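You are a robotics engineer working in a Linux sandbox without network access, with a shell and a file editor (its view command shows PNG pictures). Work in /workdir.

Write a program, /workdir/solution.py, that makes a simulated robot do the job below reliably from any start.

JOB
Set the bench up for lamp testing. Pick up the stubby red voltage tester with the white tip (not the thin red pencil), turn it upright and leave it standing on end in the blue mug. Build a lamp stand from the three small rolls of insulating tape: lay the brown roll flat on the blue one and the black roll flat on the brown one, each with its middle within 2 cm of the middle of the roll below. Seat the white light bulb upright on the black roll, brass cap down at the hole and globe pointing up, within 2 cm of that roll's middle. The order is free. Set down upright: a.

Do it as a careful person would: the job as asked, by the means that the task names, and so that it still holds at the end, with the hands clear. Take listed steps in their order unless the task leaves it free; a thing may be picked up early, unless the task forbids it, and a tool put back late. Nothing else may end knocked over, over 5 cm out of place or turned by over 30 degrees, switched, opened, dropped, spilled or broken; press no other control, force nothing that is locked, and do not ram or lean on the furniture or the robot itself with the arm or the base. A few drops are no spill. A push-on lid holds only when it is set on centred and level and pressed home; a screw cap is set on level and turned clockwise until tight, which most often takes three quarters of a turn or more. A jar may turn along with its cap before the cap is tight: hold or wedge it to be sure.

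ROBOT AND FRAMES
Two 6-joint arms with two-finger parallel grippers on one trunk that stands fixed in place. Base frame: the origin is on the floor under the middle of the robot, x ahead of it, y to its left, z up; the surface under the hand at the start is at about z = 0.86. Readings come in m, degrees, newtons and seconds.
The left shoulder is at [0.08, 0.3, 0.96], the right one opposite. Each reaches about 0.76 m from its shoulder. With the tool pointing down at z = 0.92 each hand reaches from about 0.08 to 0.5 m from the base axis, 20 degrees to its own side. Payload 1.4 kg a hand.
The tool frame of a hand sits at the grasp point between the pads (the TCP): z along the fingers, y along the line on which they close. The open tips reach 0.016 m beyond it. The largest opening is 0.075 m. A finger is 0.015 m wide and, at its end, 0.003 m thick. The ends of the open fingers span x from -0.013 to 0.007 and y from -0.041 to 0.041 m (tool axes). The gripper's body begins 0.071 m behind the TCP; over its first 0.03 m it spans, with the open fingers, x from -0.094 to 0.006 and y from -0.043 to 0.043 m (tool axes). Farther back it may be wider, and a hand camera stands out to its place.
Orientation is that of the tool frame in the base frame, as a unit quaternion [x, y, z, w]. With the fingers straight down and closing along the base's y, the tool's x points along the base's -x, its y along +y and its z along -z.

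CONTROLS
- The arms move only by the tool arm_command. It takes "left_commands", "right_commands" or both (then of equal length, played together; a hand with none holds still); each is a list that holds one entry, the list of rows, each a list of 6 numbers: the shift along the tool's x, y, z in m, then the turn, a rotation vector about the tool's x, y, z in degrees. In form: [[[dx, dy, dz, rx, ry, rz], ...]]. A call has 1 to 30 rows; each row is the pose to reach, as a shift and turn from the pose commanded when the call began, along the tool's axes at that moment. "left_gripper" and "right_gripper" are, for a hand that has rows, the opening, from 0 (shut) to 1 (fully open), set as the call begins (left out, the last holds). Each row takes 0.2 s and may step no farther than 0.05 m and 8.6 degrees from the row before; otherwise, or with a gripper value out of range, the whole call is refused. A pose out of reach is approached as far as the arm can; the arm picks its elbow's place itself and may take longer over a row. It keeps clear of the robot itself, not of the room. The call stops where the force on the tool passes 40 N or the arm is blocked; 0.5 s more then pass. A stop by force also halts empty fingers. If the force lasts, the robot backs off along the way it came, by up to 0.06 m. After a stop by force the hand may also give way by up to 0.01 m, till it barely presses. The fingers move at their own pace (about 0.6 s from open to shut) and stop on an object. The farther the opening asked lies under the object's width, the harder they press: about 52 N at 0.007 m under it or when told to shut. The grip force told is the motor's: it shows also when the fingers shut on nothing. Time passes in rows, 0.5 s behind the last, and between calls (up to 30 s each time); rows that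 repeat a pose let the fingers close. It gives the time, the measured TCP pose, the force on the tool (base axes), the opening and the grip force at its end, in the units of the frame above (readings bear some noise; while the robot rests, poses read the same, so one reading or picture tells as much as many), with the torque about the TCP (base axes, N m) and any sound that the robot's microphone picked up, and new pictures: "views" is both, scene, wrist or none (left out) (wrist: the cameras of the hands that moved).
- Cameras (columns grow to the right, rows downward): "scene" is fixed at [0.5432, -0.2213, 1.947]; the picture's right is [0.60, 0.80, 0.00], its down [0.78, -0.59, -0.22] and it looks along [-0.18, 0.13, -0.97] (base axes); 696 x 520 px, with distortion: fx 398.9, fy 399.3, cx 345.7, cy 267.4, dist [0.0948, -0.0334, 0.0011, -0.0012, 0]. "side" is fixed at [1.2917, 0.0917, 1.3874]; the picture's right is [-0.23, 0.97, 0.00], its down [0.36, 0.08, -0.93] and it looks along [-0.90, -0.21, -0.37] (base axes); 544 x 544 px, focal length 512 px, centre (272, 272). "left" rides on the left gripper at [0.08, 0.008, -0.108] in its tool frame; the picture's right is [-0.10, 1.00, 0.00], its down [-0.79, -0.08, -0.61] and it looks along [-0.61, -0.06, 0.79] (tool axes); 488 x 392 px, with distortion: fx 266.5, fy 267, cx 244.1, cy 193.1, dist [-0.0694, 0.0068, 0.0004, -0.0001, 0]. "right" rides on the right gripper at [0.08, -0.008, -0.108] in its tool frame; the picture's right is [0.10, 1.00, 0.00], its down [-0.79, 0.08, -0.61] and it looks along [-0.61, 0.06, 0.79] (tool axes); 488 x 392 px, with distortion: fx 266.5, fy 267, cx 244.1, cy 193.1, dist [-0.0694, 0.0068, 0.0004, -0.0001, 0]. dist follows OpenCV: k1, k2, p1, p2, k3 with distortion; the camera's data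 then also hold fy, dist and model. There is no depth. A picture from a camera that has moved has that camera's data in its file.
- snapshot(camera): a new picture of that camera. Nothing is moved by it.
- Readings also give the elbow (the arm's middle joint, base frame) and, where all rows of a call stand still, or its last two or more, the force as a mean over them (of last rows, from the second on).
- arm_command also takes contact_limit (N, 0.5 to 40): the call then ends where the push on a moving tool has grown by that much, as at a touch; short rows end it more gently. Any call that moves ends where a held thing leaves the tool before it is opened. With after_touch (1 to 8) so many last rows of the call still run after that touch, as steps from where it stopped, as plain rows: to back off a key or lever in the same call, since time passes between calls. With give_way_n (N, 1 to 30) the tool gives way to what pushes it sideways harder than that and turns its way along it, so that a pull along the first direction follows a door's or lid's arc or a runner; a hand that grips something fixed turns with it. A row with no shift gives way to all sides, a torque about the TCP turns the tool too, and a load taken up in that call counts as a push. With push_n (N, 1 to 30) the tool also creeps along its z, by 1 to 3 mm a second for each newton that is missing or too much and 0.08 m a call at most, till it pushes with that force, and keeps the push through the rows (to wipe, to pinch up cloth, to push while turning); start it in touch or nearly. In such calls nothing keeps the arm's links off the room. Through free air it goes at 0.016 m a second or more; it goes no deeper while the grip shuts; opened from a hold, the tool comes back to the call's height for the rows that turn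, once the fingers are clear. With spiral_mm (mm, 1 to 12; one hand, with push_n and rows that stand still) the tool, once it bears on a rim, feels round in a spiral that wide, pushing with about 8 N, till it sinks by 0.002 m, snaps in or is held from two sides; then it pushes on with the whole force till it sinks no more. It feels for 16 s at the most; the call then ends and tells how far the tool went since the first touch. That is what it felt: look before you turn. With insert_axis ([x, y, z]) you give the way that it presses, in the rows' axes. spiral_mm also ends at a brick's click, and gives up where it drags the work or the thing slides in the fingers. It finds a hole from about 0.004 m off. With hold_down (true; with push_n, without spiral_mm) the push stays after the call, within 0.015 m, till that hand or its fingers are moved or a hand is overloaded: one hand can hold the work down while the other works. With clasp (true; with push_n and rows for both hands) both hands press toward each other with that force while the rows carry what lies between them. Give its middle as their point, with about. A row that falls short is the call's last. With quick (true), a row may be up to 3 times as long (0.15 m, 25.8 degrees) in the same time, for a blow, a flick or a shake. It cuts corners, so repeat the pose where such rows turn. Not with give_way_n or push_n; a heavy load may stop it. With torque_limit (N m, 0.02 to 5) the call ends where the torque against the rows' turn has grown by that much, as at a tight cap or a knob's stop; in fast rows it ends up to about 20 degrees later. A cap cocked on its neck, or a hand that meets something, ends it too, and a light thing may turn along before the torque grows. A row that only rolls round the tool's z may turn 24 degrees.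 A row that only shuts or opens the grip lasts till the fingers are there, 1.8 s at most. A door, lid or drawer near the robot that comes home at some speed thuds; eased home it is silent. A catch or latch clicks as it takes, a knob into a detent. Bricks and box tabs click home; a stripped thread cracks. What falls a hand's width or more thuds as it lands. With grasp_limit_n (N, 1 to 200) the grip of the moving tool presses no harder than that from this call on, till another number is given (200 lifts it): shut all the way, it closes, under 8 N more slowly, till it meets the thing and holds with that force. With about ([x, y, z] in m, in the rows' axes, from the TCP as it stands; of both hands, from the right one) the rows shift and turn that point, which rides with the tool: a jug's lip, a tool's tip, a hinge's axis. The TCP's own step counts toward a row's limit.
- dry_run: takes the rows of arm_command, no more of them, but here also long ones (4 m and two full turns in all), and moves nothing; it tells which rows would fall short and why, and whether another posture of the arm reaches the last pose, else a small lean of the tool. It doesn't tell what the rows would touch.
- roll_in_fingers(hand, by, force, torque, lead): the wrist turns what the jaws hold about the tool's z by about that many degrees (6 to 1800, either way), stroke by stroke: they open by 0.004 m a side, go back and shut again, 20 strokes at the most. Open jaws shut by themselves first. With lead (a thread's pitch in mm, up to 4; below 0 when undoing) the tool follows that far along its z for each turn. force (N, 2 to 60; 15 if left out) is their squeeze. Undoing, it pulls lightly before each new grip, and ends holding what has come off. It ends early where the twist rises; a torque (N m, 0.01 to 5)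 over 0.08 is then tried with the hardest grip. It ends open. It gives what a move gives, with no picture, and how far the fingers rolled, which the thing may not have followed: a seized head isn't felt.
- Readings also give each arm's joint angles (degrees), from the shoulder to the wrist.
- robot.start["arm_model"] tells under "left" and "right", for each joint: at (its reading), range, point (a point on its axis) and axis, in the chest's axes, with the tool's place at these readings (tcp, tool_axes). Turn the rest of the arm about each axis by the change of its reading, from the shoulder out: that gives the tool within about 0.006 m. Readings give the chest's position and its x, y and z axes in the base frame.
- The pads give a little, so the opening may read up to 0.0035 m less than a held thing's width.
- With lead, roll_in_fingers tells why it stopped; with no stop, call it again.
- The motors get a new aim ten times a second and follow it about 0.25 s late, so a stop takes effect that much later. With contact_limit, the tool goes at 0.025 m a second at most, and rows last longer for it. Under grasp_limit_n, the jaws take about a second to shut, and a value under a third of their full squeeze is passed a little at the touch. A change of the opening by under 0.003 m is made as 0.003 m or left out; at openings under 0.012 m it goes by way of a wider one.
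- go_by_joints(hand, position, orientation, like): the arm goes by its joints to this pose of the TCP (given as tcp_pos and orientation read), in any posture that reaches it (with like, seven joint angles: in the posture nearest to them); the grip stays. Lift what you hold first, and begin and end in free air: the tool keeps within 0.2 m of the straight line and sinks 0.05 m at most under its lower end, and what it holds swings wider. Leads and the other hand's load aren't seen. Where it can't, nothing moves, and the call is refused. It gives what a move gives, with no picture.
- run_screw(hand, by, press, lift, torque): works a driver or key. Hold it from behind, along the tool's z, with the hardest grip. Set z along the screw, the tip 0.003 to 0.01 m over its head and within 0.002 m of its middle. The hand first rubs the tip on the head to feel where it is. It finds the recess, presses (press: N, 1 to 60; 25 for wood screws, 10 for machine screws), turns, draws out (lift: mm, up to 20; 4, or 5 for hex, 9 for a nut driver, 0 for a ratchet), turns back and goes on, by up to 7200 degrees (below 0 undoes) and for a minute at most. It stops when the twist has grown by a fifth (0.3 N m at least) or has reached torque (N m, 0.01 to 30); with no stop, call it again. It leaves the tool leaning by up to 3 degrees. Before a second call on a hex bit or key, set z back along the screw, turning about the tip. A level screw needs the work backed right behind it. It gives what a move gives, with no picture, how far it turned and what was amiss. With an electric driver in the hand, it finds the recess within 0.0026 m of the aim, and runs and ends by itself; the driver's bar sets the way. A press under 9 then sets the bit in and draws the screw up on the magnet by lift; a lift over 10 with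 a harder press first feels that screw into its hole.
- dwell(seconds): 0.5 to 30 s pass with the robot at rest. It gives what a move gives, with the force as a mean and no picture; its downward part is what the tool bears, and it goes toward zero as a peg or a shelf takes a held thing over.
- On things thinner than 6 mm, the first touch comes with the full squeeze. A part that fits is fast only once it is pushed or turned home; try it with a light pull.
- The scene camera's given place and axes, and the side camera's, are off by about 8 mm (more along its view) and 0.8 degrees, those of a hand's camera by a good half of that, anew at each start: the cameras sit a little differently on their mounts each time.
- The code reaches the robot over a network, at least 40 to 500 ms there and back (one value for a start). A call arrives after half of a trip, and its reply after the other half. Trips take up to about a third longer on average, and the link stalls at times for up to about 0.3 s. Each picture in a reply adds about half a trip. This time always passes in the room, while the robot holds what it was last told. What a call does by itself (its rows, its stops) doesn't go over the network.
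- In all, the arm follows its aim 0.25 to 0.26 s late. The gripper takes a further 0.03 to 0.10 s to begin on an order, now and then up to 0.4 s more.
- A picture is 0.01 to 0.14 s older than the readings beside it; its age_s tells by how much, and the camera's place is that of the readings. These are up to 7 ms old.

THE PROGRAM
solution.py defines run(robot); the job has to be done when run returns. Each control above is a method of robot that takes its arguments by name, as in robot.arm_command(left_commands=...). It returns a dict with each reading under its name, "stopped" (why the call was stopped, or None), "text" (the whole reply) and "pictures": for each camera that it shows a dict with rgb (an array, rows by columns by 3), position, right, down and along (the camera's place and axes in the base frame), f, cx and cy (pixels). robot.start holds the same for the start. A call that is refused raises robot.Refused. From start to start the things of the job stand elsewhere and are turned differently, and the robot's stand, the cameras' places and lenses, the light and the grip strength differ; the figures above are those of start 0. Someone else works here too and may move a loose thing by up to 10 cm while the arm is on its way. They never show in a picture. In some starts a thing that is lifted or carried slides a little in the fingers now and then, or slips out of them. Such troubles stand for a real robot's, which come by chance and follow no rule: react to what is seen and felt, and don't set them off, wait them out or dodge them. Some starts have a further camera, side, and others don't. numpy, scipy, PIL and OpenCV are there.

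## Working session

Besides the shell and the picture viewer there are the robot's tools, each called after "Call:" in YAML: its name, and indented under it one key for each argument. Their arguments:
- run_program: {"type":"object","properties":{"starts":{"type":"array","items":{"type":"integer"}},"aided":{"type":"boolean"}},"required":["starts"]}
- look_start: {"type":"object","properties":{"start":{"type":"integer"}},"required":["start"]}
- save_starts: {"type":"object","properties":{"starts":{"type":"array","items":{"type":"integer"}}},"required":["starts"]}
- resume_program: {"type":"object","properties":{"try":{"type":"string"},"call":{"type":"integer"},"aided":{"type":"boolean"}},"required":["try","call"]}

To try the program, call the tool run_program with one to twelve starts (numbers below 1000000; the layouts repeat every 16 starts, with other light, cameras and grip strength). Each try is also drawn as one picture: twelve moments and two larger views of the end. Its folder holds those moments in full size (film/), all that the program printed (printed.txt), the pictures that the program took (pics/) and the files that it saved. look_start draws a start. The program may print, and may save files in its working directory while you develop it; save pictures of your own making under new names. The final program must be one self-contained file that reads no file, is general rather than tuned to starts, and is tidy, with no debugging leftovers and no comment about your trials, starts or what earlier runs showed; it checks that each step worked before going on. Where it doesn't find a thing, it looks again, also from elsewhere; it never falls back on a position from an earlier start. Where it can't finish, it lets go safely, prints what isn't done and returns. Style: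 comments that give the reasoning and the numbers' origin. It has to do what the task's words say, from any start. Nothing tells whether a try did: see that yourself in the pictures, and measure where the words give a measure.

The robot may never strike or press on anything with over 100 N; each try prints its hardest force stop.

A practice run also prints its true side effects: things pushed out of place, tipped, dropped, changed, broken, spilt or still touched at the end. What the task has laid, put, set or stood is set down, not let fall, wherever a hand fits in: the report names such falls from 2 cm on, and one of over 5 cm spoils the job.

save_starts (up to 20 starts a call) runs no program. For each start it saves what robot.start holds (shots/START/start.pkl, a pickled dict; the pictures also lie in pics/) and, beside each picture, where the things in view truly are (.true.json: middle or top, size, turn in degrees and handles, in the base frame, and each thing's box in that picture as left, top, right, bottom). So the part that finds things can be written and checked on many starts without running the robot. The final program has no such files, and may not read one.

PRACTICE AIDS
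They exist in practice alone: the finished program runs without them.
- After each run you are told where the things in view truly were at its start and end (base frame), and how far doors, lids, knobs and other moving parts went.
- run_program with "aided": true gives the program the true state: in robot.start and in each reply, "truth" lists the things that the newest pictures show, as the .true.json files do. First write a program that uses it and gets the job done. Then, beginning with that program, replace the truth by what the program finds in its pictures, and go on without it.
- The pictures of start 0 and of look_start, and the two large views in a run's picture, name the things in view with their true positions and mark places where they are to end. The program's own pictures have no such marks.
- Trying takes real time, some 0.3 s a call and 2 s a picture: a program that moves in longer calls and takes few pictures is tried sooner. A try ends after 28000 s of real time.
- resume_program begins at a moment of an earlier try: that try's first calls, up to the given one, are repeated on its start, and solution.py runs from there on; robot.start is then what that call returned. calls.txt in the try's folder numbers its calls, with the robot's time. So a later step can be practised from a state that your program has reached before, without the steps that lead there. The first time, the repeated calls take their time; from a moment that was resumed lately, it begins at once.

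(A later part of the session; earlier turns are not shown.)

```bash
cd /workdir/dev; cat p6_job.py
```

```text
# ----------------------------------------------------------------------------- the job

STEPS = {"tester": "stand the voltage tester in the mug", "brown roll": "lay the brown roll on the blue one",
         "black roll": "lay the black roll on the brown one", "bulb": "seat the bulb on the black roll"}
CENTRED = 0.012      # the job allows 2 cm; the rest is left for errors of measurement
TRIES = 8            # for each step


class Job:
    def __init__(self, robot):
        self.hands = [Hand(robot, "right"), Hand(robot, "left")]
        self.bench = Bench(robot, self.hands)
        self.planner = Planner(self.bench)
        self.taken = None          # when the load was taken: its pose, the tool's, and the hand's alignment

    # ------------------------------------------------------------------ getting about

    def travel(self, hand, goal):
        points = self.planner.way(hand, goal)
        if np.linalg.norm(goal.p - hand.pose.p) > 0.1:
            hand.lag = np.zeros(3)
        hand.move(*points, step=0.018 if hand.load else 0.027)

    def park(self, but=None):
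        for hand in self.hands:
            if hand is not but and np.linalg.norm(hand.pose.p - hand.parking.p) > 0.05:
                self.travel(hand, hand.parking)

    def overview(self):
        """Parks both arms and finds the things anew; with the hands' cameras, if one is missing."""
        self.park()
        for _ in range(2):
            seen = self.bench.survey()
            missing = [name for name in SHAPES if name not in seen
                       and (name not in self.bench.things or not self.bench.above(name))]
            if not missing:
                return
        for hand, head, (out, tilt) in itertools.product(self.hands, (-25, 0, 25), ((0.38, 10), (0.5, 35))):
            if missing:
                self.park(but=hand)
                self.travel(hand, hand.within_reach(hand.arm.from_polar([head, out, TABLE + 0.23, tilt, 0, 0])))
                hand.shoot()
                missing = [name for name in missing if not self.bench.scan(hand, name)]
        self.park()
        for name in missing:
            self.bench.things.pop(name, None)

    def begin(self):
        """The hands start low among the things: straight up first, then back and aside."""
        for hand in self.hands:
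            lifted = hand.pose.shifted(0.07 * UP)
            drawn_in = hand.arm.from_polar([hand.arm.head_to(lifted.p), *hand.arm.polar(hand.parking)[1:]])
            hand.move(lifted, drawn_in, hand.parking)
            hand.shoot()

    # ------------------------------------------------------------------ taking

    def advance(self, name):
        """Moves the thing toward its goal, or first moves aside what is in the way of that."""
        bench, planner = self.bench, self.planner
        on_top = set(bench.above(name) + bench.above(BASES[name])) - {name}
        plan = None if on_top else planner.plan(name, self.hands)
        if on_top:
            plan = planner.plan(max(on_top, key=lambda other: bench.things[other].p[2]), self.hands, aside=True)
        elif name != "bulb" and "bulb" in bench.things and not self.is_done("bulb") and planner.is_crowded(name, plan):
            plan = planner.plan("bulb", self.hands, aside=True) or plan
        if plan is None:
            raise Trouble("the arms find no way to do it")
        self.transfer(plan.hand, plan.name, plan.grasp, aside=plan.name != name)

    def transfer(self, hand, name, grasp, aside):
        """Takes the thing and sets it down: at its goal, aside, or where a better grip can be had."""
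        self.park(but=hand)
        self.find_with(hand, name, grasp)
        plan = self.planner.plan(name, [hand], aside)
        if plan is None:
            raise Trouble(f"the {name} is out of the {hand.name} hand's reach")
        self.close_in(hand, name, plan.grasp)
        self.take(hand, name)
        if plan.stop is None:
            self.deliver(hand, name)
        else:
            self.lay_down(hand, name, plan.stop)

    def find_with(self, hand, name, grasp):
        """Brings the hand near, still above the mug and the bulb, and looks with both cameras
        whether anything was moved while it was on its way."""
        if hand.width < OPEN - 0.002:
            hand.grip(OPEN)
        entry = entry_pose(name, self.bench.things[name] @ grasp)
        self.travel(hand, self.planner.viewpoint(hand, entry, [name], margin=0.02, floor=SAFE_HEIGHT))
        self.bench.survey(reach=0.14)
        hand.shoot()
        if self.bench.look_at(hand, name, around=True) is None:
            raise Trouble(f"the {name} is not where it was")

    def close_in(self, hand, name, grasp):
        """Brings the open fingers round the thing, 2 cm at a time and looking after every move:
        so short a push would not knock over anything that has just been put in their way."""
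        bench, stages = self.bench, round(GRIPS[name].entry / 0.02)
        for left in range(stages, -1, -1):
            for look in range(6):
                goal = entry_pose(name, bench.things[name] @ grasp, left / stages)
                miss = (hand.pose.inverse() @ goal).p
                # Along the jaws a roll leaves only 4 mm. Friction may never allow the very spot.
                if look and abs(miss[1]) < 0.0015 + 0.0005 * look and np.linalg.norm(miss) < (0.012 if left else 0.003 + 0.0005 * look):
                    break
                if left == stages and np.linalg.norm(miss) > 0.02:
                    self.travel(hand, goal)
                hand.settle(goal, height=(-0.005, 0.008) if left else (-0.002, 0.002))
                hand.shoot()
                moved = bench.look_at(hand, name)
                if moved is None and left < stages and not bench.is_gone(bench.view(hand, name), name):
                    moved = 0.0          # the fingers hide too much of it
                if moved is None or moved > 0.015:
                    raise Trouble(f"the {name} has moved")
            else:
                raise Trouble(f"the fingers do not get round the {name}")
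            if abs(hand.width - opening_for(name, grasp)) > 0.003:
                hand.grip(opening_for(name, grasp))

    def take(self, hand, name):
        grip, pose = GRIPS[name], self.bench.things[name]
        self.bench.handled.add(name)
        hand.grip(0.0, grasp_limit_n=grip.force)
        if abs(hand.width - grip.width) > 0.007:
            raise Trouble(f"the fingers shut to {1000 * hand.width:.0f} mm, which is not the {name}")
        hold = hand.pose.inverse() @ pose
        squared = swing_onto(hold.R[:, 2], unit(hold.R[:, 2] * [1, 0, 1]))     # the pads centre and square it
        hold = Pose(squared @ hold.p * [1, 0, 1], squared @ hold.R)
        if name == "tester":
            hold = hold @ Pose(np.zeros(3), about(2, (heading(hold.R[1]) + 45) % 90 - 45))
        hand.load, hand.hold, self.taken = name, hold, (pose, hand.pose, hand.shift, hand.twist)
        hand.move(hand.within_reach(hand.pose.shifted(0.03 * UP)), step=0.01)
        hand.shoot()
        self.bench.check_hold(hand)
        self.bench.survey(reach=0.14)

    # ------------------------------------------------------------------ setting down

    def placing(self, hand, stop=None):
        """The tool's poses for setting the load down, and for hovering over that."""
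        tool = self.planner.placing(hand, hand.load, hand.hold, stop, least_slack=2)[1]
        if tool is None:
            raise Trouble(f"the {hand.load} cannot be set down as it is held")
        return tool, hand.within_reach(tool.shifted(hover_height(hand.load, stop)))

    def deliver(self, hand, name):
        """Carries the thing to its goal, sets it down there and checks the result."""
        if not any(self.bring_over(hand, BASES[name]) for _ in range(4)):
            raise Trouble(f"the {BASES[name]} is not found, or keeps moving")
        self.set_down(hand, self.placing(hand)[0])
        if name == "tester":
            self.overview()
        else:
            pile = [name] + self.bench.below(name)
            self.travel(hand, self.planner.viewpoint(hand, hand.pose, pile))
            hand.shoot()
            self.bench.inspect(hand, pile)

    def bring_over(self, hand, base):
        """Brings the load to 2 cm above its goal. False if the goal turns out to be elsewhere."""
        bench = self.bench
        self.travel(hand, self.planner.viewpoint(hand, self.placing(hand)[1], [base], margin=0.005))
        hand.shoot()
        bench.check_hold(hand)
        if not self.is_in_place(hand, base, around=True):
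            return False
        if base in BASES and not self.is_done(base):
            raise Trouble(f"the {base} is off its place")
        place, hover = bench.things[base].p, self.placing(hand)[1]
        self.travel(hand, hover)
        hand.settle(hover, height=(-0.008, 0.008), tries=2)
        hand.shoot()
        bench.check_hold(hand)
        if base == "mug":
            # Over the rim only the scene camera sees the mug; the hand's does so again further down.
            bench.survey(reach=0.14)
            if apart(place, bench.things[base].p) > 0.01:
                return False
            tool, hover = self.placing(hand)
            hand.settle(hover, height=(-0.008, 0.008), tries=2)
            hand.settle(tool.shifted(0.02 * UP), height=(-0.008, 0.008), tries=2)
            hand.shoot()
        if self.is_in_place(hand, base):
            return True
        hand.move(hover, step=0.01)
        return False

    def is_in_place(self, hand, name, around=False):
        """Whether a goal is where it was noted. If neither camera sees it, it is taken to be
        hidden by the load only at the last look, and only if no bare wood shows in its stead."""
        bench, place = self.bench, self.bench.things[name].p
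        if bench.look_at(hand, name, around) is None and name not in bench.survey(reach=0.14):
            return not around and not bench.is_gone(bench.view(hand, name), name)
        return apart(place, bench.things[name].p) < 0.015

    def lay_down(self, hand, name, stop):
        self.travel(hand, self.placing(hand, stop)[1])
        hand.shoot()
        self.bench.check_hold(hand)
        self.set_down(hand, self.placing(hand, stop)[0])

    def set_down(self, hand, tool):
        if self.lower(hand, tool) > 0.01:
            raise Trouble(f"something is in the way of the {hand.load}")
        self.release(hand)

    @staticmethod
    def lower(hand, tool):
        """Lowers the load till it bears, and returns how far above the goal that is. The arm is so
        soft (about 0.4 N a millimetre) that aiming 3 to 7 mm too deep presses with 1 to 3 N."""
        hand.settle(tool.shifted(0.01 * UP), height=(-0.006, 1.0), tries=2)
        hand.move(tool.shifted(-0.003 * UP), step=0.004)
        if hand.pose.p[2] > tool.p[2] + 0.001:
            hand.move(tool.shifted(-0.007 * UP), step=0.004)
        return hand.pose.p[2] - tool.p[2]

    def release(self, hand):
        """Opens the fingers and backs out the way they would come in."""
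        name, tool = hand.load, hand.pose
        self.bench.things[name], hand.load = self.bench.at_rest(name, tool @ hand.hold), None
        hand.grip(min(OPEN, hand.width + 0.025))
        hand.move(entry_pose(name, tool).shifted(0.005 * UP), step=0.008)

    # ------------------------------------------------------------------ when something goes wrong

    def put_back(self, hand):
        """Sets the load down where it was taken: as it lay, or else with the tool as it was."""
        name, (origin, taken_at, *alignment) = hand.load, self.taken
        corners, mug = SHAPES[name].corners(), self.bench.things["mug"]
        bottom = (hand.pose @ hand.hold).apply(corners)[:, 2].min()
        in_mug = apart((hand.pose @ hand.hold).p, mug.p) < MUG_R
        rise = max(0.02, TABLE + MUG_H + 0.03 - bottom if in_mug else 0.0)
        hand.move(hand.within_reach(hand.pose.shifted(rise * UP)), step=0.01)
        hand.shift, hand.twist = alignment
        sunk = origin.apply(corners)[:, 2].min() - (taken_at @ hand.hold).apply(corners)[:, 2].min()
        tool = self.planner.placing(hand, name, hand.hold, origin, least_slack=2)[1] or taken_at.shifted(sunk * UP)
        self.travel(hand, hand.within_reach(tool.shifted(0.02 * UP)))
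        self.lower(hand, tool)
        self.release(hand)

    def clear_up(self):
        """Empties the hands, draws their fingers clear and looks at the whole bench again."""
        for _ in range(4):
            try:
                for hand in self.hands:
                    if hand.load:
                        self.put_back(hand)
                    elif hand.width < OPEN - 0.002 or self.planner.room(hand, hand.pose, self.bench.balls()) < 0.01:
                        hand.grip(OPEN)
                        hand.move(hand.within_reach(hand.pose.shifted(0.025 * UP - 0.04 * hand.pose.R[:, 2])), step=0.01)
                return self.overview()
            except Trouble as trouble:
                print(f"While clearing up: {trouble}.")
        raise Trouble("the hands cannot be brought clear")

    def let_go(self):
        """The last resort: what is still held is lowered till it bears, and let go."""
        for hand in self.hands:
            if hand.load:
                hand.load = None
                with contextlib.suppress(Trouble):
                    hand.command([hand.aim.shifted(-0.01 * row * UP) for row in range(1, 26)], contact_limit=8)
                with contextlib.suppress(Trouble):
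                    hand.grip(OPEN)
                    hand.move(hand.within_reach(hand.pose.shifted(0.04 * UP - 0.06 * hand.pose.R[:, 2])), step=0.01)

    # ------------------------------------------------------------------ the whole

    def is_done(self, name):
        things = self.bench.things
        if name not in things or BASES[name] not in things:
            return False
        pose, base = things[name], things[BASES[name]]
        if name == "tester":
            return is_upright(pose) and apart(pose.p, base.p) < MUG_R
        return (apart(pose.p, base.p) < CENTRED and abs(pose.p[2] - base.p[2] - ROLL_H) < 0.006
                and angle_between(pose.R[:, 2], UP) < 6)

    def next_step(self, tries):
        """The tester comes first, so that no hand works beside the finished lamp stand."""
        for name, base in BASES.items():
            ready = name in self.bench.things and base in self.bench.things and (base not in BASES or self.is_done(base))
            if ready and not self.is_done(name) and tries[name] < TRIES:
                return name
        return None

    def work(self):
        """Does one step after the other, till a look at the whole bench shows none left."""
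        tries = dict.fromkeys(STEPS, 0)
        with contextlib.suppress(Trouble):
            self.begin()
        while True:
            self.clear_up()
            if self.next_step(tries) is None:
                return
            try:
                while name := self.next_step(tries):
                    tries[name] += 1
                    self.advance(name)
            except Trouble as trouble:
                print(f"While trying to {STEPS[name]}: {trouble}.")


def run(robot):
    job = Job(robot)
    try:
        job.work()
    except Exception as error:         # whatever it was, nothing may be left hanging in the fingers
        print(f"Giving up: {error}.")
        job.let_go()
    undone = [text for name, text in STEPS.items() if not job.is_done(name)]
    print("Not done: " + "; ".join(undone) + "." if undone else "The bench is set up for lamp testing.")
```

```bash
cd /workdir/dev; cat p4_bench.py
```

```text
# ----------------------------------------------------------------------------- the bench

ROLLS = ("blue roll", "brown roll", "black roll")
WORK_AREA = list(itertools.product(np.arange(0.3, 0.87, 0.04), np.arange(-0.58, 0.59, 0.04)))
# A thing in full view scores 0.6 to 1, its look-alikes no more than 0.35. Where it is expected,
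# half hidden by fingers or against a cluttered room, a score of 0.3 confirms it.
SURE, SEEN, CONFIRMED = 0.6, 0.45, 0.3


def is_upright(pose):
    return pose.R[2, 2] > 0.7


def rest_poses(name, places, z, fallen, spins=(0, 90, 180, 270), step=12):
    """The ways in which a thing may rest at these places: as it belongs, or fallen over too."""
    shape, poses = SHAPES[name], []
    for x, y in places:
        if name != "tester":
            poses.append(standing(x, y, z))
        if name == "tester" or (fallen and shape.lying):
            poses += [lying(shape, x, y, head, spin) for head in range(0, 360, step)
                      for spin in (spins if name == "tester" and fallen else (0,))]
    return poses


def fit_slack(pose, metres, height, degrees):
    """How far a fit may stray: a lying thing may also have any heading."""
    turns = [degrees, degrees, 0.01] if is_upright(pose) else np.where(abs(pose.R[2]) > 0.7, 10, degrees)
    return [metres, metres, height, *turns]


class Bench:
    """Where the things are, and the looks that keep this up to date."""

    def __init__(self, robot, hands):
        self.robot, self.hands = robot, hands
        self.things = {}
        self.scene, self.bare = None, None      # the last picture of the whole bench, and its bare wood
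        self.handled = set()                    # things that may have fallen, and so may lie in any way

    # ------------------------------------------------------------------ what follows from the poses

    def loose(self):
        """The things that rest in the open: not held, not under another and not in the mug."""
        held = [hand.load for hand in self.hands]
        return [name for name in self.things if name not in held and not self.above(name)
                and not (name == "tester" and is_upright(self.things[name]))]

    def above(self, name):
        """The things that rest on a roll."""
        base, held = self.things[name], [hand.load for hand in self.hands]
        return [other for other, pose in self.things.items() if name in ROLLS and other not in held
                and apart(pose.p, base.p) < 0.045 and pose.p[2] > base.p[2] + 0.6 * ROLL_H]

    def below(self, name):
        """The rolls that a thing rests on, from the top down."""
        rolls = [roll for roll in ROLLS if roll in self.things and name in self.above(roll)]
        return sorted(rolls, key=lambda roll: -self.things[roll].p[2])

    def at_rest(self, name, pose):
        """The pose in which a thing found about here would rest: level, on the bench or a roll."""
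        shape, centre = SHAPES[name], middle(SHAPES[name], pose)
        if not is_upright(pose):
            spin = -90 * round(heading(pose.R[2]) / 90) if name == "tester" else 0
            return lying(shape, *centre[:2], heading(pose.R[:, 2]), spin)
        higher = self.above(name) if name in self.things and apart(self.things[name].p, centre) < 0.02 else []
        tops = [self.things[other].p[2] + ROLL_H for other in ROLLS if other != name and other in self.things
                and other not in higher and apart(self.things[other].p, centre) < ROLL_R
                and all(hand.load != other for hand in self.hands)]
        return Pose([*centre[:2], max(tops, default=TABLE)], about(2, heading(pose.R[:, 0])))

    def balls(self, but=()):
        held = [hand.load for hand in self.hands]
        balls = [[[0.0, 0.0, 0.0, 0.0]]]       # never empty
        balls += [placed(SHAPES[name].balls, pose) for name, pose in self.things.items()
                  if name not in but and name not in held]
        if "tester" in self.things and "tester" not in held and is_upright(self.things["tester"]):
            balls.append(placed(ring(0.025, 0.125, 0.03, 6), self.things["mug"]))     # it may lean any way
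        return np.vstack(balls)

    def is_bare(self, points):
        """Whether the scene camera last saw bare wood at all these points of the bench."""
        at = self.scene.pixels(self.scene.project(points))
        return self.bare[at].min() > 0.4

    # ------------------------------------------------------------------ the scene camera

    def survey(self, reach=None):
        """Finds the things in the scene picture: all of them anywhere, with the arms parked, or the
        loose ones within `reach`. One that is not seen keeps its place. Returns those seen."""
        picture = Picture(self.robot.snapshot(camera="scene")["pictures"]["scene"])
        for hand in self.hands:
            for ball in hand.balls(hand.pose):
                picture.block(drum((ball[3] + 0.02, 0.0))[::4] + ball[:3])
        seen = []
        for name in self.loose() if reach else SHAPES:
            if name == "tester" and not reach and self.red_in_mug(picture):
                self.things[name] = self.things["mug"].shifted(MUG_FLOOR * UP)
            elif pose := self.locate(picture, name, reach):
                self.update(picture, name, pose)
            elif reach and self.is_gone(picture, name):
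                raise Trouble(f"the {name} has been moved")
            else:
                continue
            seen.append(name)
        if not reach:
            self.scene, self.bare = picture, cv2.medianBlur(picture.colours["wood"], 5) * picture.clear
        return seen

    def locate(self, picture, name, reach):
        """A thing's pose in the scene picture, or None. It may merely be hidden, so it is taken to
        be elsewhere only if its noted place is bare, or if the find is a sure one."""
        known, shape = self.things.get(name), SHAPES[name]
        pose, score, gone = None, 0.0, True
        if known and not (name == "tester" and is_upright(known)):
            pose, score = search(picture, shape, [known], 0.01, fit_slack(known, 0.02, 0.001, 0.1), known)
            gone = self.is_gone(picture, name)
        if score < SURE:
            places = [place for place in WORK_AREA if not reach or apart(place, middle(shape, known)) < reach]
            other, better = self.find(picture, name, places, TABLE, 0.021, 0.001, 0.1)
            if better > max(score + 0.1, SEEN if gone else SURE):
                return other
        return pose if score > (SURE if reach else SEEN) else None

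    def update(self, picture, name, pose):
        """The scene camera has the last word on a thing that it sees over 1 cm from its noted place.
        The hands may have aligned themselves by that place, so their doubt grows."""
        sight_line = picture.pose.p - middle(SHAPES[name], pose)
        rise = self.at_rest(name, pose).p[2] - pose.p[2]      # if it turns out to rest on a roll, or not
        pose = self.at_rest(name, pose.shifted(sight_line * rise / sight_line[2]))
        known, ends = self.things.get(name), along_axis(0.0, SHAPES[name].height)
        if known is None or np.linalg.norm(known.apply(ends) - pose.apply(ends), axis=1).max() > 0.01:
            self.things[name] = self.turned_to_handle(picture, pose) if name == "mug" else pose
            for hand in self.hands:
                hand.doubt = hand.doubt + np.diag([0.008, 0.008, 0, 0, 0, 0]) ** 2

    def is_gone(self, picture, name):
        """Whether the picture shows bare wood over most of a thing's noted place."""
        at = picture.pixels(picture.project(self.things[name].apply(SHAPES[name].balls[:, :3])))
        return (picture.colours["wood"] * picture.clear)[at].mean() > 0.6

    def find(self, picture, name, places, z, span, height, degrees):
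        """The best fit of a thing resting near any of these places. Nothing is known of it but its
        looks, so nearly all of it has to be in view."""
        guesses = rest_poses(name, places, z, name in self.handled)
        groups = [[pose for pose in guesses if is_upright(pose) == up] for up in (True, False)]
        return max((search(picture, SHAPES[name], group, span, fit_slack(group[0], 0.02, height, degrees), in_view=0.8)
                    for group in groups if group), key=lambda result: result[1], default=(None, 0.0))

    @staticmethod
    def turned_to_handle(picture, mug):
        """The handle is the blue that sticks out of the mug's outline."""
        body = cv2.convexHull(picture.project(mug.apply(SHAPES["mug"].corners())).astype(np.float32))

        def evidence(pose):
            uv = picture.project(pose.apply(HANDLE))
            outside = np.array([cv2.pointPolygonTest(body, tuple(p), True) < -1.5 for p in uv.tolist()])
            at = picture.pixels(uv)
            return (outside * picture.clear[at] * (picture.colours["glazed"][at] - 0.4)).sum()

        return max([mug] + [Pose(mug.p, about(2, head)) for head in range(0, 360, 6)], key=evidence)

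    def red_in_mug(self, picture):
        """Whether the tester's red shows in the mug's mouth. Even its bare end would fill 5 % of it."""
        if "mug" not in self.things:
            return False
        x, y = np.meshgrid(*[np.arange(-MUG_R, MUG_R, 0.002)] * 2)
        mouth = np.c_[x.ravel(), y.ravel(), np.full(x.size, MUG_H)][np.hypot(x, y).ravel() < 0.9 * MUG_R]
        return picture.colours["red"][picture.pixels(picture.project(self.things["mug"].apply(mouth)))].mean() > 0.01

    # ------------------------------------------------------------------ the hands' cameras

    def view(self, hand, name=None, without=()):
        """The hand's last picture, less what hides the named thing: the load, things that are
        clearly nearer to the camera, and those listed."""
        picture, poses = hand.picture(), dict(self.things)
        if hand.load:
            poses[hand.load] = hand.pose @ hand.hold
        distances = {other: np.linalg.norm(middle(SHAPES[other], pose) - picture.pose.p) for other, pose in poses.items()}
        for other, pose in poses.items():
            nearer = distances[other] < distances.get(name, 0.0) - 0.04 and not (other == "tester" and is_upright(pose))
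            if other != name and (other == hand.load or nearer or other in without):
                for corners, _ in SHAPES[other].parts:
                    picture.block(pose.apply(corners))
        return picture

    def check_hold(self, hand):
        """Measures how the held thing sits in the fingers: it settles as they shut, and may slide."""
        picture, shape = self.view(hand, hand.load), SHAPES[hand.load]
        tool, pad = hand.pose, Pose(PAD)
        guesses = [tool @ pad @ Pose([0, 0, d], about(1, degrees)) @ pad.inverse() @ hand.hold
                   for d in (0.0, -0.007, 0.007) for degrees in (0, -10, 10, -20, 20)]
        slack = [0.008] * 3 + [6, 6, 2 if shape.details else 0.01]
        pose, score = search(picture, shape, guesses, 0.012, slack, tool @ hand.hold)
        if score < CONFIRMED:
            return False
        hold = tool.inverse() @ pose
        if abs((hold @ hand.hold.inverse() @ pad).p[1]) > 0.004:      # it cannot slide toward a pad
            return False
        hand.hold = hold
        return True

    def sight(self, hand, picture, name, leeway=0.0):
        """Fits a thing near where it should be, as near as the hand's alignment is sure."""
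        known = self.things[name]
        shift, twist = (math.sqrt(hand.doubt.diagonal()[axes].max()) for axes in (slice(3), slice(3, 5)))
        error = np.clip(leeway + math.hypot(shift, twist * np.linalg.norm(known.p - hand.pose.p)), 0.005, 0.014)
        guesses = [known.shifted(d * error * picture.pose.R[:, 2]) for d in (0.0, -0.8, 0.8, -1.6, 1.6)]
        slack = fit_slack(known, 1.6 * error, 1.6 * error, 1.2 + math.degrees(twist))
        return search(picture, SHAPES[name], guesses, 3 * error, slack, known)

    def look_at(self, hand, name, around=False):
        """Looks for a thing in the hand's last picture, where it should be or also all around that,
        aligns the hand by it and by the others in view, and notes where it is. Returns how far it
        lies from where it was thought to be, or None if it is not seen."""
        picture, shape, known = self.view(hand, name), SHAPES[name], self.things[name]
        pose, score = self.sight(hand, picture, name)
        if around and score < SURE:
            steps = np.arange(-0.12, 0.121, 0.03)       # someone may have moved it by 10 cm
            places = [middle(shape, known)[:2] + (x, y) for x in steps for y in steps]
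            other, better = self.find(picture, name, places, known.p[2], 0.018, 0.02, 6.0)
            pose, score = (other, better) if better > max(score + 0.15, SURE) else (pose, score)
        if score < CONFIRMED:
            return None
        if score < SEEN:       # too poor a view to measure anything by
            return 0.0 if np.linalg.norm(middle(shape, pose) - middle(shape, known)) < 0.012 else None
        sightings = {}
        for other in self.loose():
            if other != name and np.linalg.norm(self.things[other].p - picture.pose.p) < 0.4:
                sightings[other] = self.sight(hand, picture, other)
        before = hand.pose
        self.align(hand, {name: pose, **{other: seen for other, (seen, score) in sightings.items() if score > 0.7}})
        self.accept(hand, name, hand.pose @ before.inverse() @ pose)
        return apart(middle(shape, known), middle(shape, self.things[name]))

    def inspect(self, hand, pile):
        """Measures in one picture how the things of a pile, named from the top down, lie to each
        other. The lowest one that is seen keeps its noted place."""
        noted, seen = dict(self.things), []
        for name in pile:
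            pose, score = self.sight(hand, self.view(hand, name, seen), name, leeway=0.0 if seen else 0.004)
            if score < (SEEN if len(seen) > 1 else CONFIRMED):
                break
            self.things[name] = pose
            seen.append(name)
        if not seen:
            raise Trouble(f"the {pile[0]} is not where it was set down")
        shift = (noted[seen[-1]].p - self.things[seen[-1]].p) * (len(seen) > 1)
        for name in seen[1:]:
            self.things[name] = Pose([*(self.things[name].p + shift)[:2], noted[name].p[2]])
        hand.correct(shift, np.zeros(3))
        self.accept(hand, pile[0], self.things[pile[0]].shifted(shift))

    def scan(self, hand, name):
        """Searches all of the bench that the hand's camera shows."""
        if name in self.things and self.look_at(hand, name) is not None:
            return True
        pose, score = self.find(self.view(hand), name, WORK_AREA, TABLE, 0.024, 0.015, 4.0)
        if score > SURE:
            self.things[name] = self.at_rest(name, pose)
        return score > SURE

    def align(self, hand, sightings):
        """Kalman update of the hand's shift and twist: the things seen should be level, at their
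        height and at their known places. A miss of over three deviations means that the thing
        itself has changed, and does not count."""
        step = np.zeros(6)
        for name, pose in sightings.items():
            shape, known = SHAPES[name], self.things[name]
            lever, miss = middle(shape, pose) - hand.pose.p, middle(shape, known) - middle(shape, pose)
            moves, distance = np.c_[np.eye(3), np.cross(lever, np.eye(3))], np.linalg.norm(lever)
            tilt = np.cross(pose.R @ self.at_rest(name, pose).R.T @ UP, UP)
            measures = [(np.eye(6)[3:5], tilt[:2], math.radians(shape.tilt_error + 5 * distance))]
            if is_upright(known) == is_upright(pose):
                measures += [(moves[axes], miss[axes], 0.002 + 0.02 * distance) for axes in (slice(2, 3), slice(2))]
            for rows, value, error in measures:
                surprise = value - rows @ step
                weight = np.linalg.inv(rows @ hand.doubt @ rows.T + error ** 2 * np.eye(len(rows)))
                if surprise @ weight @ surprise < 3.2 ** 2:
                    gain = hand.doubt @ rows.T @ weight
                    step, hand.doubt = step + gain @ surprise, hand.doubt - gain @ rows @ hand.doubt
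        hand.correct(step[:3], step[3:])

    def accept(self, hand, name, pose):
        """Notes a thing's pose. If it is nearly at rest, it is; the height left over is the hand's error."""
        shape, rest = SHAPES[name], self.at_rest(name, pose)
        rise = middle(shape, rest)[2] - middle(shape, pose)[2]
        if abs(rise) < 0.012 and angle_between(pose.R[:, 2], rest.R[:, 2]) < 6:
            hand.correct(rise * UP, np.zeros(3))
            pose = rest
        if name == "mug":
            pose = Pose(pose.p, self.things[name].R)
        self.things[name] = pose
```

```bash
cd /workdir/dev; cat p5_plan.py debug.py
```

```text
# ----------------------------------------------------------------------------- planning

@dataclass
class Grip:
    """How a kind of thing is held: always across its axis, `height` above its foot."""
    height: float
    width: float
    opening: float
    force: float
    entry: float         # from this far back the open fingers are clear of it
    lean: float          # the angle between fingers and axis that shows it best to the camera


# A roll is taken low, with the tips just off its underside. The bulb is taken gently at its
# widest ring. The tester is taken far from its switch, and so near the tip that the fingers
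# stay above the mug's rim while its butt stands on the mug's floor.
ROLL_GRIP = Grip(0.0145, 2 * ROLL_R, OPEN, 25.0, 0.04, 25.0)
GRIPS = {"brown roll": ROLL_GRIP, "black roll": ROLL_GRIP, "blue roll": ROLL_GRIP,
         "bulb": Grip(BULB_WAIST - 0.002, 2 * BULB_R, OPEN, 15.0, 0.06, 30.0),
         "tester": Grip(0.104, TESTER_W - 0.002, 0.040, 45.0, 0.04, 80.0)}
BASES = {"tester": "mug", "brown roll": "blue roll", "black roll": "brown roll", "bulb": "black roll"}
STYLES = [(lean, flip) for lean in range(0, 151, 5) for flip in (0, 180)]
SAFE_HEIGHT = TABLE + MUG_H + 0.02      # above the mug and the bulb, wherever they may have been put
SPINS = np.arange(0, 360, 5)
SPIN_AXES = np.array([about(2, spin) for spin in SPINS])


@dataclass
class Plan:
    cost: float
    name: str
    hand: Hand
    grasp: Pose          # the tool in the thing's frame
    stop: Pose = None    # where the thing is laid down first, if one grip cannot do the step


def nominal_grasp(name, style):
    """The tool in the thing's frame: fingers at `lean` to its axis, camera toward its foot or flipped."""
    return Pose([0.0, 0.0, GRIPS[name].height], tool_axes(0, style[0], 0, style[1])) @ Pose(-PAD)


def entry_pose(name, tool, share=1.0):
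    """Where the last straight move onto a thing begins. It comes in at a slant of at least 48
    degrees, so that a round thing which is a little off is funnelled in, not landed on."""
    slant = max(0.0, 48 - angle_between(tool.R[:, 2], -UP))
    return tool.shifted(-share * GRIPS[name].entry * tool.R @ about(1, -slant) @ UP)


def hover_height(name, stop):
    """How far over its goal a load is brought: 2 cm, and the tester 3 cm over the mug's rim."""
    return (MUG_H - MUG_FLOOR + 0.03 if name == "tester" and stop is None else 0.02) * UP


def opening_for(name, grasp):
    """Jaws that do not come square to the thing's axis need more room."""
    return min(OPEN, GRIPS[name].opening + 0.1 * abs(grasp.R[2, 1]))


def gaps_between(balls, others):
    """For each ball, the room to the nearest of the others."""
    return (cdist(balls[:, :3], others[:, :3]) - others[:, 3]).min(1) - balls[:, 3]


def is_in_sight(eye, points, balls):
    """For each point, whether the line to it from the eye passes all the balls."""
    lines, centres = points - eye, balls[:, :3] - eye
    lengths = np.linalg.norm(lines, axis=1, keepdims=True)
    along = lines @ centres.T / lengths
    hit = ((centres ** 2).sum(1) - along ** 2 < balls[:, 3] ** 2) & (along > 0) & (along < lengths)
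    return ~hit.any(1)


class Planner:
    """Chooses grips, viewpoints and ways that are within reach and clear of the things."""

    def __init__(self, bench):
        self.bench = bench

    def front(self):
        """The bench's edge runs close in front of the nearest things: nothing is carried beyond."""
        return min((pose.p[0] for pose in self.bench.things.values()), default=0.0)

    @staticmethod
    def gaps(hand, pose, obstacles, width=None):
        """For each ball of the hand, the room left to the things and to the bench."""
        balls = hand.balls(pose, width)
        below = balls[:, 2] - balls[:, 3] - TABLE
        below[:FINGER_BALLS] = 1.0
        return np.minimum(below, gaps_between(balls, obstacles))

    def room(self, hand, pose, obstacles):
        """The least room that the hand and what it holds have."""
        room = self.gaps(hand, pose, obstacles).min()
        if hand.load:
            balls = placed(SHAPES[hand.load].balls, pose @ hand.hold)
            room = min(room, gaps_between(balls, obstacles).min(), (balls[:, 2] - balls[:, 3]).min() - TABLE)
        return room

    def strain(self, hand, poses, obstacles, width, least_slack):
        """A cost for working at these poses: nearness to the arm's limits and to things."""
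        cost = 0.0
        for pose in poses:
            slack = hand.slack(pose)
            if slack < least_slack:
                return math.inf
            gaps = self.gaps(hand, pose, obstacles, width)
            if gaps.min() < 0.0:
                return math.inf
            cost += ramp(slack, 22, 2) ** 2 + (ramp(gaps, 0.03, 0.0) ** 3).sum()
        swing, roll = hand.arm.polar(poses[0])[4:]
        return cost + (swing / 50) ** 2 + (roll / 150) ** 2

    # ------------------------------------------------------------------ grips

    def picks(self, hand, name, pose, styles, slews=(0,)):
        """The cheapest way to take the thing at this pose in each style: {style: (cost, grasp)}.
        The jaws may come slewed to a lying thing; they then turn it square as they shut."""
        shape, grip, obstacles = SHAPES[name], GRIPS[name], self.bench.balls(but=[name])
        floor, pivot = pose.apply(shape.corners())[:, 2].min(), pose.apply(grip.height * UP)
        best = {}
        for style, slew in itertools.product(styles, slews):
            nominal, slewed = nominal_grasp(name, style), Pose(pivot, about(2, slew)) @ Pose(-pivot) @ pose
            axes = pose.R @ SPIN_AXES @ nominal.R
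            usable = (axes[:, 2, 2] < -0.3) & (abs(axes[:, 2, 1]) < 0.36)     # from above, jaws about level
            if is_upright(pose):
                usable &= SPINS % 10 == 0
            for spin in SPIN_AXES[usable]:
                tool = slewed @ Pose(np.zeros(3), spin) @ nominal
                opening = opening_for(name, pose.inverse() @ tool)
                lift = max(0.0, floor + 0.003 - tool.apply(np.vstack(finger_parts(opening)))[:, 2].min())
                tool = tool.shifted(lift * UP)       # the tips stay 3 mm above what the thing rests on
                if lift < 0.010:
                    cost = (self.strain(hand, [tool, entry_pose(name, tool)], obstacles, opening, 6) + (lift / 0.005) ** 2
                            + (tool.R[2, 1] / 0.25) ** 2 + (slew / 20) ** 2 + ((style[0] - grip.lean) / 50) ** 2)
                    if cost < best.get(style, [math.inf])[0]:
                        best[style] = (cost, pose.inverse() @ tool)
        return best

    def goals(self, name, stop=None):
        """The poses in which the thing may be set down, for a hand that comes along their x."""
        if stop is not None:
            return [stop @ Pose(np.zeros(3), about(2, spin)) for spin in (SPINS[::2] if is_upright(stop) else (0, 180))]
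        base = self.bench.things[BASES[name]].p
        if name == "tester":
            # Its rounded butt gives it no sure stand, so it is leant away from the hand or toward
            # it, and then has only a centimetre to tip before it rests on the rim.
            return [Pose(base + 0.002 * way * level(head) + (MUG_FLOOR + 0.001) * UP, about(2, head) @ about(1, 7 * way))
                    for head in SPINS[::2] for way in (1, -1)]
        return [Pose(base + ROLL_H * UP, axes) for axes in SPIN_AXES[::2]]

    def placing(self, hand, name, hold, stop=None, least_slack=6):
        """The cheapest way to set down a thing that is held like this: (cost, tool pose)."""
        grasp, obstacles = hold.inverse(), self.bench.balls(but=[name])
        grasp = Pose(np.zeros(3), about(2, 90 - heading(grasp.R[:, 1]))) @ grasp
        best = (math.inf, None)
        for tool in (goal @ grasp for goal in self.goals(name, stop)):
            cost = self.strain(hand, [tool, entry_pose(name, tool)], obstacles, GRIPS[name].opening, least_slack)
            if cost < best[0] and tool.R[2, 2] < 0.15:
                cost += ramp(hand.spare_reach(tool.shifted(hover_height(name, stop))), 0.03, -0.02)
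                best = min(best, (cost, tool), key=lambda entry: entry[0])
        return best

    def is_crowded(self, name, plan):
        """Whether the bulb, which a light touch knocks over, comes within 15 mm of the hand in this
        plan, or stands near enough to be the reason why there is none."""
        things = self.bench.things
        if plan is None:
            return min(apart(things["bulb"].p, things[other].p) for other in (name, BASES[name])) < 0.15
        tools = [things[name] @ plan.grasp, self.placing(plan.hand, name, plan.grasp.inverse(), plan.stop, 0)[1]]
        balls = np.vstack([plan.hand.balls(pose) for tool in tools if tool for pose in (tool, entry_pose(name, tool))])
        return gaps_between(balls, placed(SHAPES["bulb"].balls, things["bulb"])).min() < 0.015

    def stops(self, name, pose):
        """Bare places on the bench, within 30 cm, where the thing could be laid down."""
        shape, others = SHAPES[name], self.bench.balls(but=[name])
        centre, steps, own = middle(shape, pose), np.arange(-0.28, 0.281, 0.04), placed(shape.balls, pose)
        around = drum((0.04, TABLE), (0.015, TABLE))[::6]
        for x, y in itertools.product(centre[0] + steps, centre[1] + steps):
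            if apart((x, y), centre) > 0.3 or not self.front() - 0.02 < x < 0.75:
                continue
            for stop in rest_poses(name, [(x, y)], TABLE, not is_upright(pose), (0,), 20):
                balls = placed(shape.balls, stop)
                if (cdist(balls[:, :2], others[:, :2]) - others[:, 3]).min() > 0.05:
                    margin = (balls[:, None, :3] * [1, 1, 0] + around).reshape(-1, 3)
                    margin = margin[(cdist(margin[:, :2], own[:, :2]) - own[:, 3]).min(1) > 0.012]
                    if self.bench.is_bare(margin):
                        yield stop

    def plan(self, name, hands, aside=False):
        """The best way for one of these hands to do the step with one grip, or else the first half
        of two grips, of which either hand may do the second. `aside` only puts the thing away."""
        pose = self.bench.things[name]
        holds = {style: nominal_grasp(name, style).inverse() for style in STYLES}
        slews = (0,) if is_upright(pose) else range(-45, 46, 15)
        starts = {(hand, style): pick for hand in hands for style, pick in self.picks(hand, name, pose, STYLES, slews).items()}
        ends = {(hand, style): 0.0 if aside else self.placing(hand, name, holds[style])[0]
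                for hand in self.bench.hands for style in STYLES}
        plans = [] if aside else [Plan(cost + ends[key], name, key[0], grasp) for key, (cost, grasp) in starts.items()]
        if starts and min((plan.cost for plan in plans), default=math.inf) > min(ends.values()) + 4:
            easy_starts = sorted(starts, key=lambda key: starts[key][0])[:8]
            easy_ends = sorted((key for key in ends if key[1][0] % 20 == 0 and ends[key] < 5), key=ends.get)[:5]
            ranked = []
            for stop in self.stops(name, pose):
                seconds = [cost + ends[hand, style] for hand, style in easy_ends
                           for cost, _ in self.picks(hand, name, stop, [style]).values()]
                second = min(seconds, default=50 * stop.p[0])       # failing that, at least nearer
                if aside:          # out of the way of the hand's camera, which stands out 16 cm
                    second += 5 * ramp(min(apart(stop.p, other.p) for other in self.bench.things.values()
                                           if other is not pose), 0.2, 0.1)
                ranked.append((2 + second + 3 * apart(stop.p, pose.p), stop))     # a second grip is a risk too
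            for rest, stop in sorted(ranked, key=lambda entry: entry[0]):
                for hand, style in easy_starts:
                    cost, grasp = starts[hand, style]
                    if cost + rest < min((plan.cost for plan in plans), default=math.inf):
                        cost += rest + self.placing(hand, name, holds[style], stop)[0]
                        plans.append(Plan(cost, name, hand, grasp, stop))
        return min((plan for plan in plans if plan.cost < math.inf), key=lambda plan: plan.cost, default=None)

    # ------------------------------------------------------------------ viewpoints and ways

    def viewpoint(self, hand, near, names, margin=0.0, floor=TABLE):
        """A pose close to `near`, with the whole hand above `floor`, from which its camera has the
        named things in view, past the fingers, the load and the other things, even if they are
        `margin` off. A roll is best seen from above."""
        bench = self.bench
        picture, obstacles, others = bench.view(hand), bench.balls(), bench.balls(but=names + bench.below(names[0]))
        corners = np.vstack([bench.things[name].apply(SHAPES[name].corners()[::7]) for name in names])
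        corners = (corners[:, None] + drum((margin + 0.006, 0.0))[::9]).reshape(-1, 3)
        tops = [bench.things[name].p + ROLL_H * UP for name in names if name in ROLLS]
        start, now, ranked = hand.arm.polar(near), hand.pose, []
        for back, side, up, dip in itertools.product(np.arange(0, 0.19, 0.03), np.arange(-0.12, 0.13, 0.04),
                                                     np.arange(-0.03, 0.16, 0.03), (0, 15, 30, -15)):
            pose = hand.arm.from_polar(start + [math.degrees(side / start[1]), -back, up, -dip, 0, 0])
            if hand.slack(pose) < 6 or self.lowest(hand, pose) < floor:
                continue
            eye = (pose @ hand.mount).p
            seen = picture.clear[picture.pixels(picture.project((now @ pose.inverse()).apply(corners)))]
            seen = (seen * is_in_sight(eye, corners, others)).mean()
            glancing = ramp(angle_between(unit(eye - tops[0]), UP), 60, 80) if tops else 0.0
            cost = math.hypot(back, side, up) + 0.0015 * abs(dip) + 0.5 * (1 - seen) + 0.1 * glancing
            if hand.load:      # should it slip out, it is to fall a short way, and onto the bench
                cost += up + 5 * max(0.0, self.front() + 0.03 - (pose @ hand.hold).p[0])
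            ranked.append((cost, pose))
        for _, pose in sorted(ranked, key=lambda entry: entry[0]):
            if self.room(hand, pose, obstacles) > 0.02:
                return pose
        raise Trouble(f"there is no clear view of the {names[0]}")

    @staticmethod
    def lowest(hand, pose):
        balls = placed(hand_balls(hand.width), pose)
        if hand.load:
            balls = np.vstack([balls, placed(SHAPES[hand.load].balls, pose @ hand.hold)])
        return (balls[:, 2] - balls[:, 3]).min()

    def way(self, hand, goal):
        """Waypoints to the goal: straight if that is clear, else up, across and down. A load stays
        as low as it can. An empty hand goes far only above the mug and the bulb, as they may
        have been moved since they were seen."""
        start, obstacles = hand.pose, self.bench.balls()
        far = not hand.load and apart(start.p, goal.p) > 0.2
        ends = [(pose.p, self.room(hand, pose, obstacles) - 0.002) for pose in (start, goal)]
        ranked = []
        for floor in np.arange(SAFE_HEIGHT if far else TABLE, TABLE + 0.24, 0.02):
            points = [hand.within_reach(pose.shifted(max(0.0, floor - self.lowest(hand, pose)) * UP))
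                      for pose in (start, goal)] if floor > TABLE else []
            points = [start] + points + [goal]
            path = [pose for a, b in zip(points, points[1:]) for pose in hand.arm.between(a, b, 0.015)]
            # 2.5 cm of room, but near its ends a way cannot have much more than they have.
            spare = min(self.room(hand, pose, obstacles)
                        - min(0.025, *(room + 0.3 * np.linalg.norm(pose.p - p) for p, room in ends)) for pose in path)
            if spare >= 0:
                return points[1:]
            ranked.append((spare - 0.02 * (floor - TABLE), points[1:]))
        spare, points = max(ranked, key=lambda entry: entry[0])
        if spare < -0.02:
            raise Trouble("there is no clear way")
        return points


# ---- development only
import time as _t, pickle as _pk, traceback as _tb
np.set_printoptions(precision=1, suppress=True, linewidth=200)
_LOG=[]; _IMS=[]; _S={'n':0,'t':0,'truth':{}}; _SHOTS=[]
def _log(*a): _LOG.append(f"[{_S['n']} {_S['t']:.0f}] "+' '.join(str(x) for x in a))
def _mm(v): return np.round(1000*np.asarray(v),1)
class _Proxy:
    def __init__(s,r): s._r=r; s.start=r.start; s.Refused=r.Refused; s._truth(r.start)
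    def _truth(s,rep):
        for t in rep.get('truth') or []:
            n=t['name']
            if n.startswith(('roll of ins','lamp')) or n in('mug','voltage pen'):
                k=(n,tuple(np.round(np.array(t['centre'])/0.004)))
                if k not in _S['truth']: _S['truth'][k]=1; _log('      TRUTH',n[:7],t['centre'],'yaw',t.get('yaw'),'tilt',t.get('tilt'),t.get('foot_top_z'))
    def __getattr__(s,n):
        f=getattr(s._r,n)
        def g(**k):
            rep=f(**k); _S['n']+=1; _S['t']=rep.get('time',_S['t']); s._truth(rep)
            if rep.get('stopped'): _log('STOPPED',rep['stopped'],'|','')
            for line in rep.get('text','').split('\n'):
                if 'sound' in line.lower() or 'heard' in line.lower(): _log('SOUND',line[:200])
            _S['rep']=rep
            return rep
        return g
def _overlay(picture,items,label):
    im=np.ascontiguousarray(np.asarray(picture.data['rgb'])[:,:,::-1]).copy()
    for name,pose,col in items:
        for _,_,uv,_ in outline(picture,SHAPES[name].parts,pose,5):
            for q in uv: cv2.circle(im,(int(round(np.clip(q[0],-99,999))),int(round(np.clip(q[1],-99,999)))),1,col,-1)
    im=im[::-1,::-1].copy() if im.shape[1]<500 else im
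    im=cv2.resize(im,(366,294),interpolation=cv2.INTER_AREA); cv2.putText(im,f"{_S['n']} "+label,(3,14),0,0.5,(0,0,255),2); _IMS.append(im)
def _wrap(cls,name,after=None,before=None):
    f=getattr(cls,name)
    def g(*a,**k):
        if before: before(*a,**k)
        r=f(*a,**k)
        if after: after(r,*a,**k)
        return r
    setattr(cls,name,g)
def _items(b,h): return [(n,h.pose@h.hold if n==h.load else p,(0,255,255) if n==h.load else (0,255,0)) for n,p in b.things.items() if (n==h.load or h.picture().depth(p.p)>0.05)]
def _keep(b,h,tag,name):
    _SHOTS.append(dict(n=_S['n'],tag=tag,name=name,hand=h.name,shot={**h.shot,'rgb':cv2.imencode('.png',np.asarray(h.shot['rgb']))[1]},pose=(h.pose.p,h.pose.R),mount=(h.mount.p,h.mount.R),width=h.width,load=h.load,hold=(h.hold.p,h.hold.R) if h.hold else None,things={n:(p.p,p.R) for n,p in b.things.items()}))
def _look(r,b,h,name,*a,**k):
    _log('look',name,'moved',None if r is None else round(1000*r,1),'at',_mm(b.things[name].p),'rel',_mm((h.pose.inverse()@b.things[name]).p),'shift',_mm(h.shift),'twist',np.degrees(h.twist),'scores',_S.pop('sc',''))
    _overlay(b.view(h),_items(b,h),name); _keep(b,h,'look',name)
_wrap(Bench,'look_at',_look,lambda *a,**k:_S.pop('sc',''))
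_wrap(Bench,'sight',lambda r,b,h,p,n,**k:_S.__setitem__('sc',_S.get('sc','')+f' {n[:3]}:{r[1]:.2f}'))
_wrap(Bench,'find',lambda r,b,p,n,*a:_S.__setitem__('sc',_S.get('sc','')+f' WIDE-{n[:3]}:{r[1]:.2f}'))
def _insp(r,b,h,pile):
    name=pile[0]; _log('inspect',name,'off',*[_mm(b.things[a].p-b.things[c].p) for a,c in zip(pile,pile[1:])],'tilt %.1f'%angle_between(b.things[name].R[:,2],UP),'scores',_S.pop('sc','')); _overlay(b.view(h),_items(b,h),'inspect'); _keep(b,h,'inspect',name)
_wrap(Bench,'inspect',_insp,lambda *a:_S.pop('sc',''))
def _hold(r,b,h):
    g=h.hold.inverse(); _log('hold',h.load,r,'pad in thing',_mm(g.apply(PAD)),'lean %.1f'%angle_between(g.R[:,2],-UP),'side %.1f'%math.degrees(math.asin(h.hold.R[1,2])),'w %.1f'%(1000*h.width)); _keep(b,h,'hold',h.load)
    if not r or _S.get('held')!=h.load: _overlay(b.view(h),_items(b,h),'hold '+str(r))
    _S['held']=h.load
_wrap(Bench,'check_hold',_hold)
def _near(r,pic,shape,guesses,span,*a):
    if span==0.01 and len(guesses)==1: _S['sc']=_S.get('sc','')+f' {shape.colour[:3]}:{r[1]:.2f}'
_search=search
def search(*a,**k):
    r=_search(*a,**k); _near(r,*a); return r
def _surv(r,b,reach=None):
    _log('survey',reach,[n[:3] for n in r],_S.pop('sc',''),*([] if reach else [f'{n[:3]}{_mm(p.p)}' for n,p in b.things.items()]))
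    if reach is None: _overlay(b.scene,[(n,p,(0,255,0)) for n,p in b.things.items()],'survey')
_wrap(Bench,'survey',_surv,lambda *a,**k:_S.pop('sc',''))
def _force(h): return _S['rep'].get(h.name+'_wrist_force')
_wrap(Hand,'settle',lambda r,h,g,**k:_log('  settle calls',_S['n']-_S['n0'],'miss',_mm(g.p-h.pose.p),'rot',np.degrees(turn_vector(g.R@h.pose.R.T)),'lag',_mm(h.lag),'F',_force(h)),lambda *a,**k:_S.__setitem__('n0',_S['n']))
_wrap(Hand,'grip',lambda r,h,w,**k:_log('  grip',w,'->',round(1000*h.width,1),'N',_S['rep'].get(h.name+'_gripper_force'),'F',_force(h)))
_wrap(Job,'travel',lambda r,j,h,g:_log('  travel',h.name,_mm(g.p),h.arm.polar(g)[3:],'spare',round(1000*h.spare_reach(g)),'miss',_mm(g.p-h.pose.p)))
_wrap(Job,'release',None,lambda j,h:_log('  release',h.load,'foot',_mm((h.pose@h.hold).p),'F',_force(h)))
_wrap(Job,'transfer',None,lambda j,h,n,g,aside:_log('=====',n,'aside' if aside else ''))
_wrap(Job,'begin',lambda r,j:_log('mounts',*[(_mm(h.mount.p-nominal_mount(h.name).p),round(float(h.mount_score),2)) for h in j.hands]))
_wrap(Job,'let_go',None,lambda j:(_log(_tb.format_exc()),print(_tb.format_exc()[-900:])))
_wrap(Trouble,'__init__',None,lambda t,m:_log('TROUBLE',m))
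_wrap(Planner,'plan',lambda p,pl,n,*a,**k:_log('plan',n,p and (p.hand.name,'cost %.1f'%p.cost,p.hand.arm.polar(pl.bench.things[n]@p.grasp)[3:],'stop',p.stop and (_mm(middle(SHAPES[n],p.stop)),round(heading(p.stop.R[:,2]))))))
_wrap(Bench,'update',None,lambda b,pic,n,p:n in b.things and apart(b.things[n].p,p.p)>0.008 and _log('update',n,_mm(p.p-b.things[n].p)))
_run=run
def run(robot):
    t=_t.time()
    try: _run(_Proxy(robot))
    except Exception: _log(_tb.format_exc()); print(_tb.format_exc()[-600:])
    finally:
        _log('real %.0f s cpu %.0f s'%(_t.time()-t,_t.process_time())); open('log.txt','w').write('\n'.join(_LOG)+'\n'); _pk.dump(_SHOTS,open('shots.pkl','wb'))
        for k in range(0,len(_IMS),20):
            ims=_IMS[k:k+20]; ims+=[np.zeros_like(ims[0])]*(-len(ims)%4)
            cv2.imwrite(f'dbg{k//20}.jpg',np.vstack([np.hstack(ims[i:i+4]) for i in range(0,len(ims),4)]))
```

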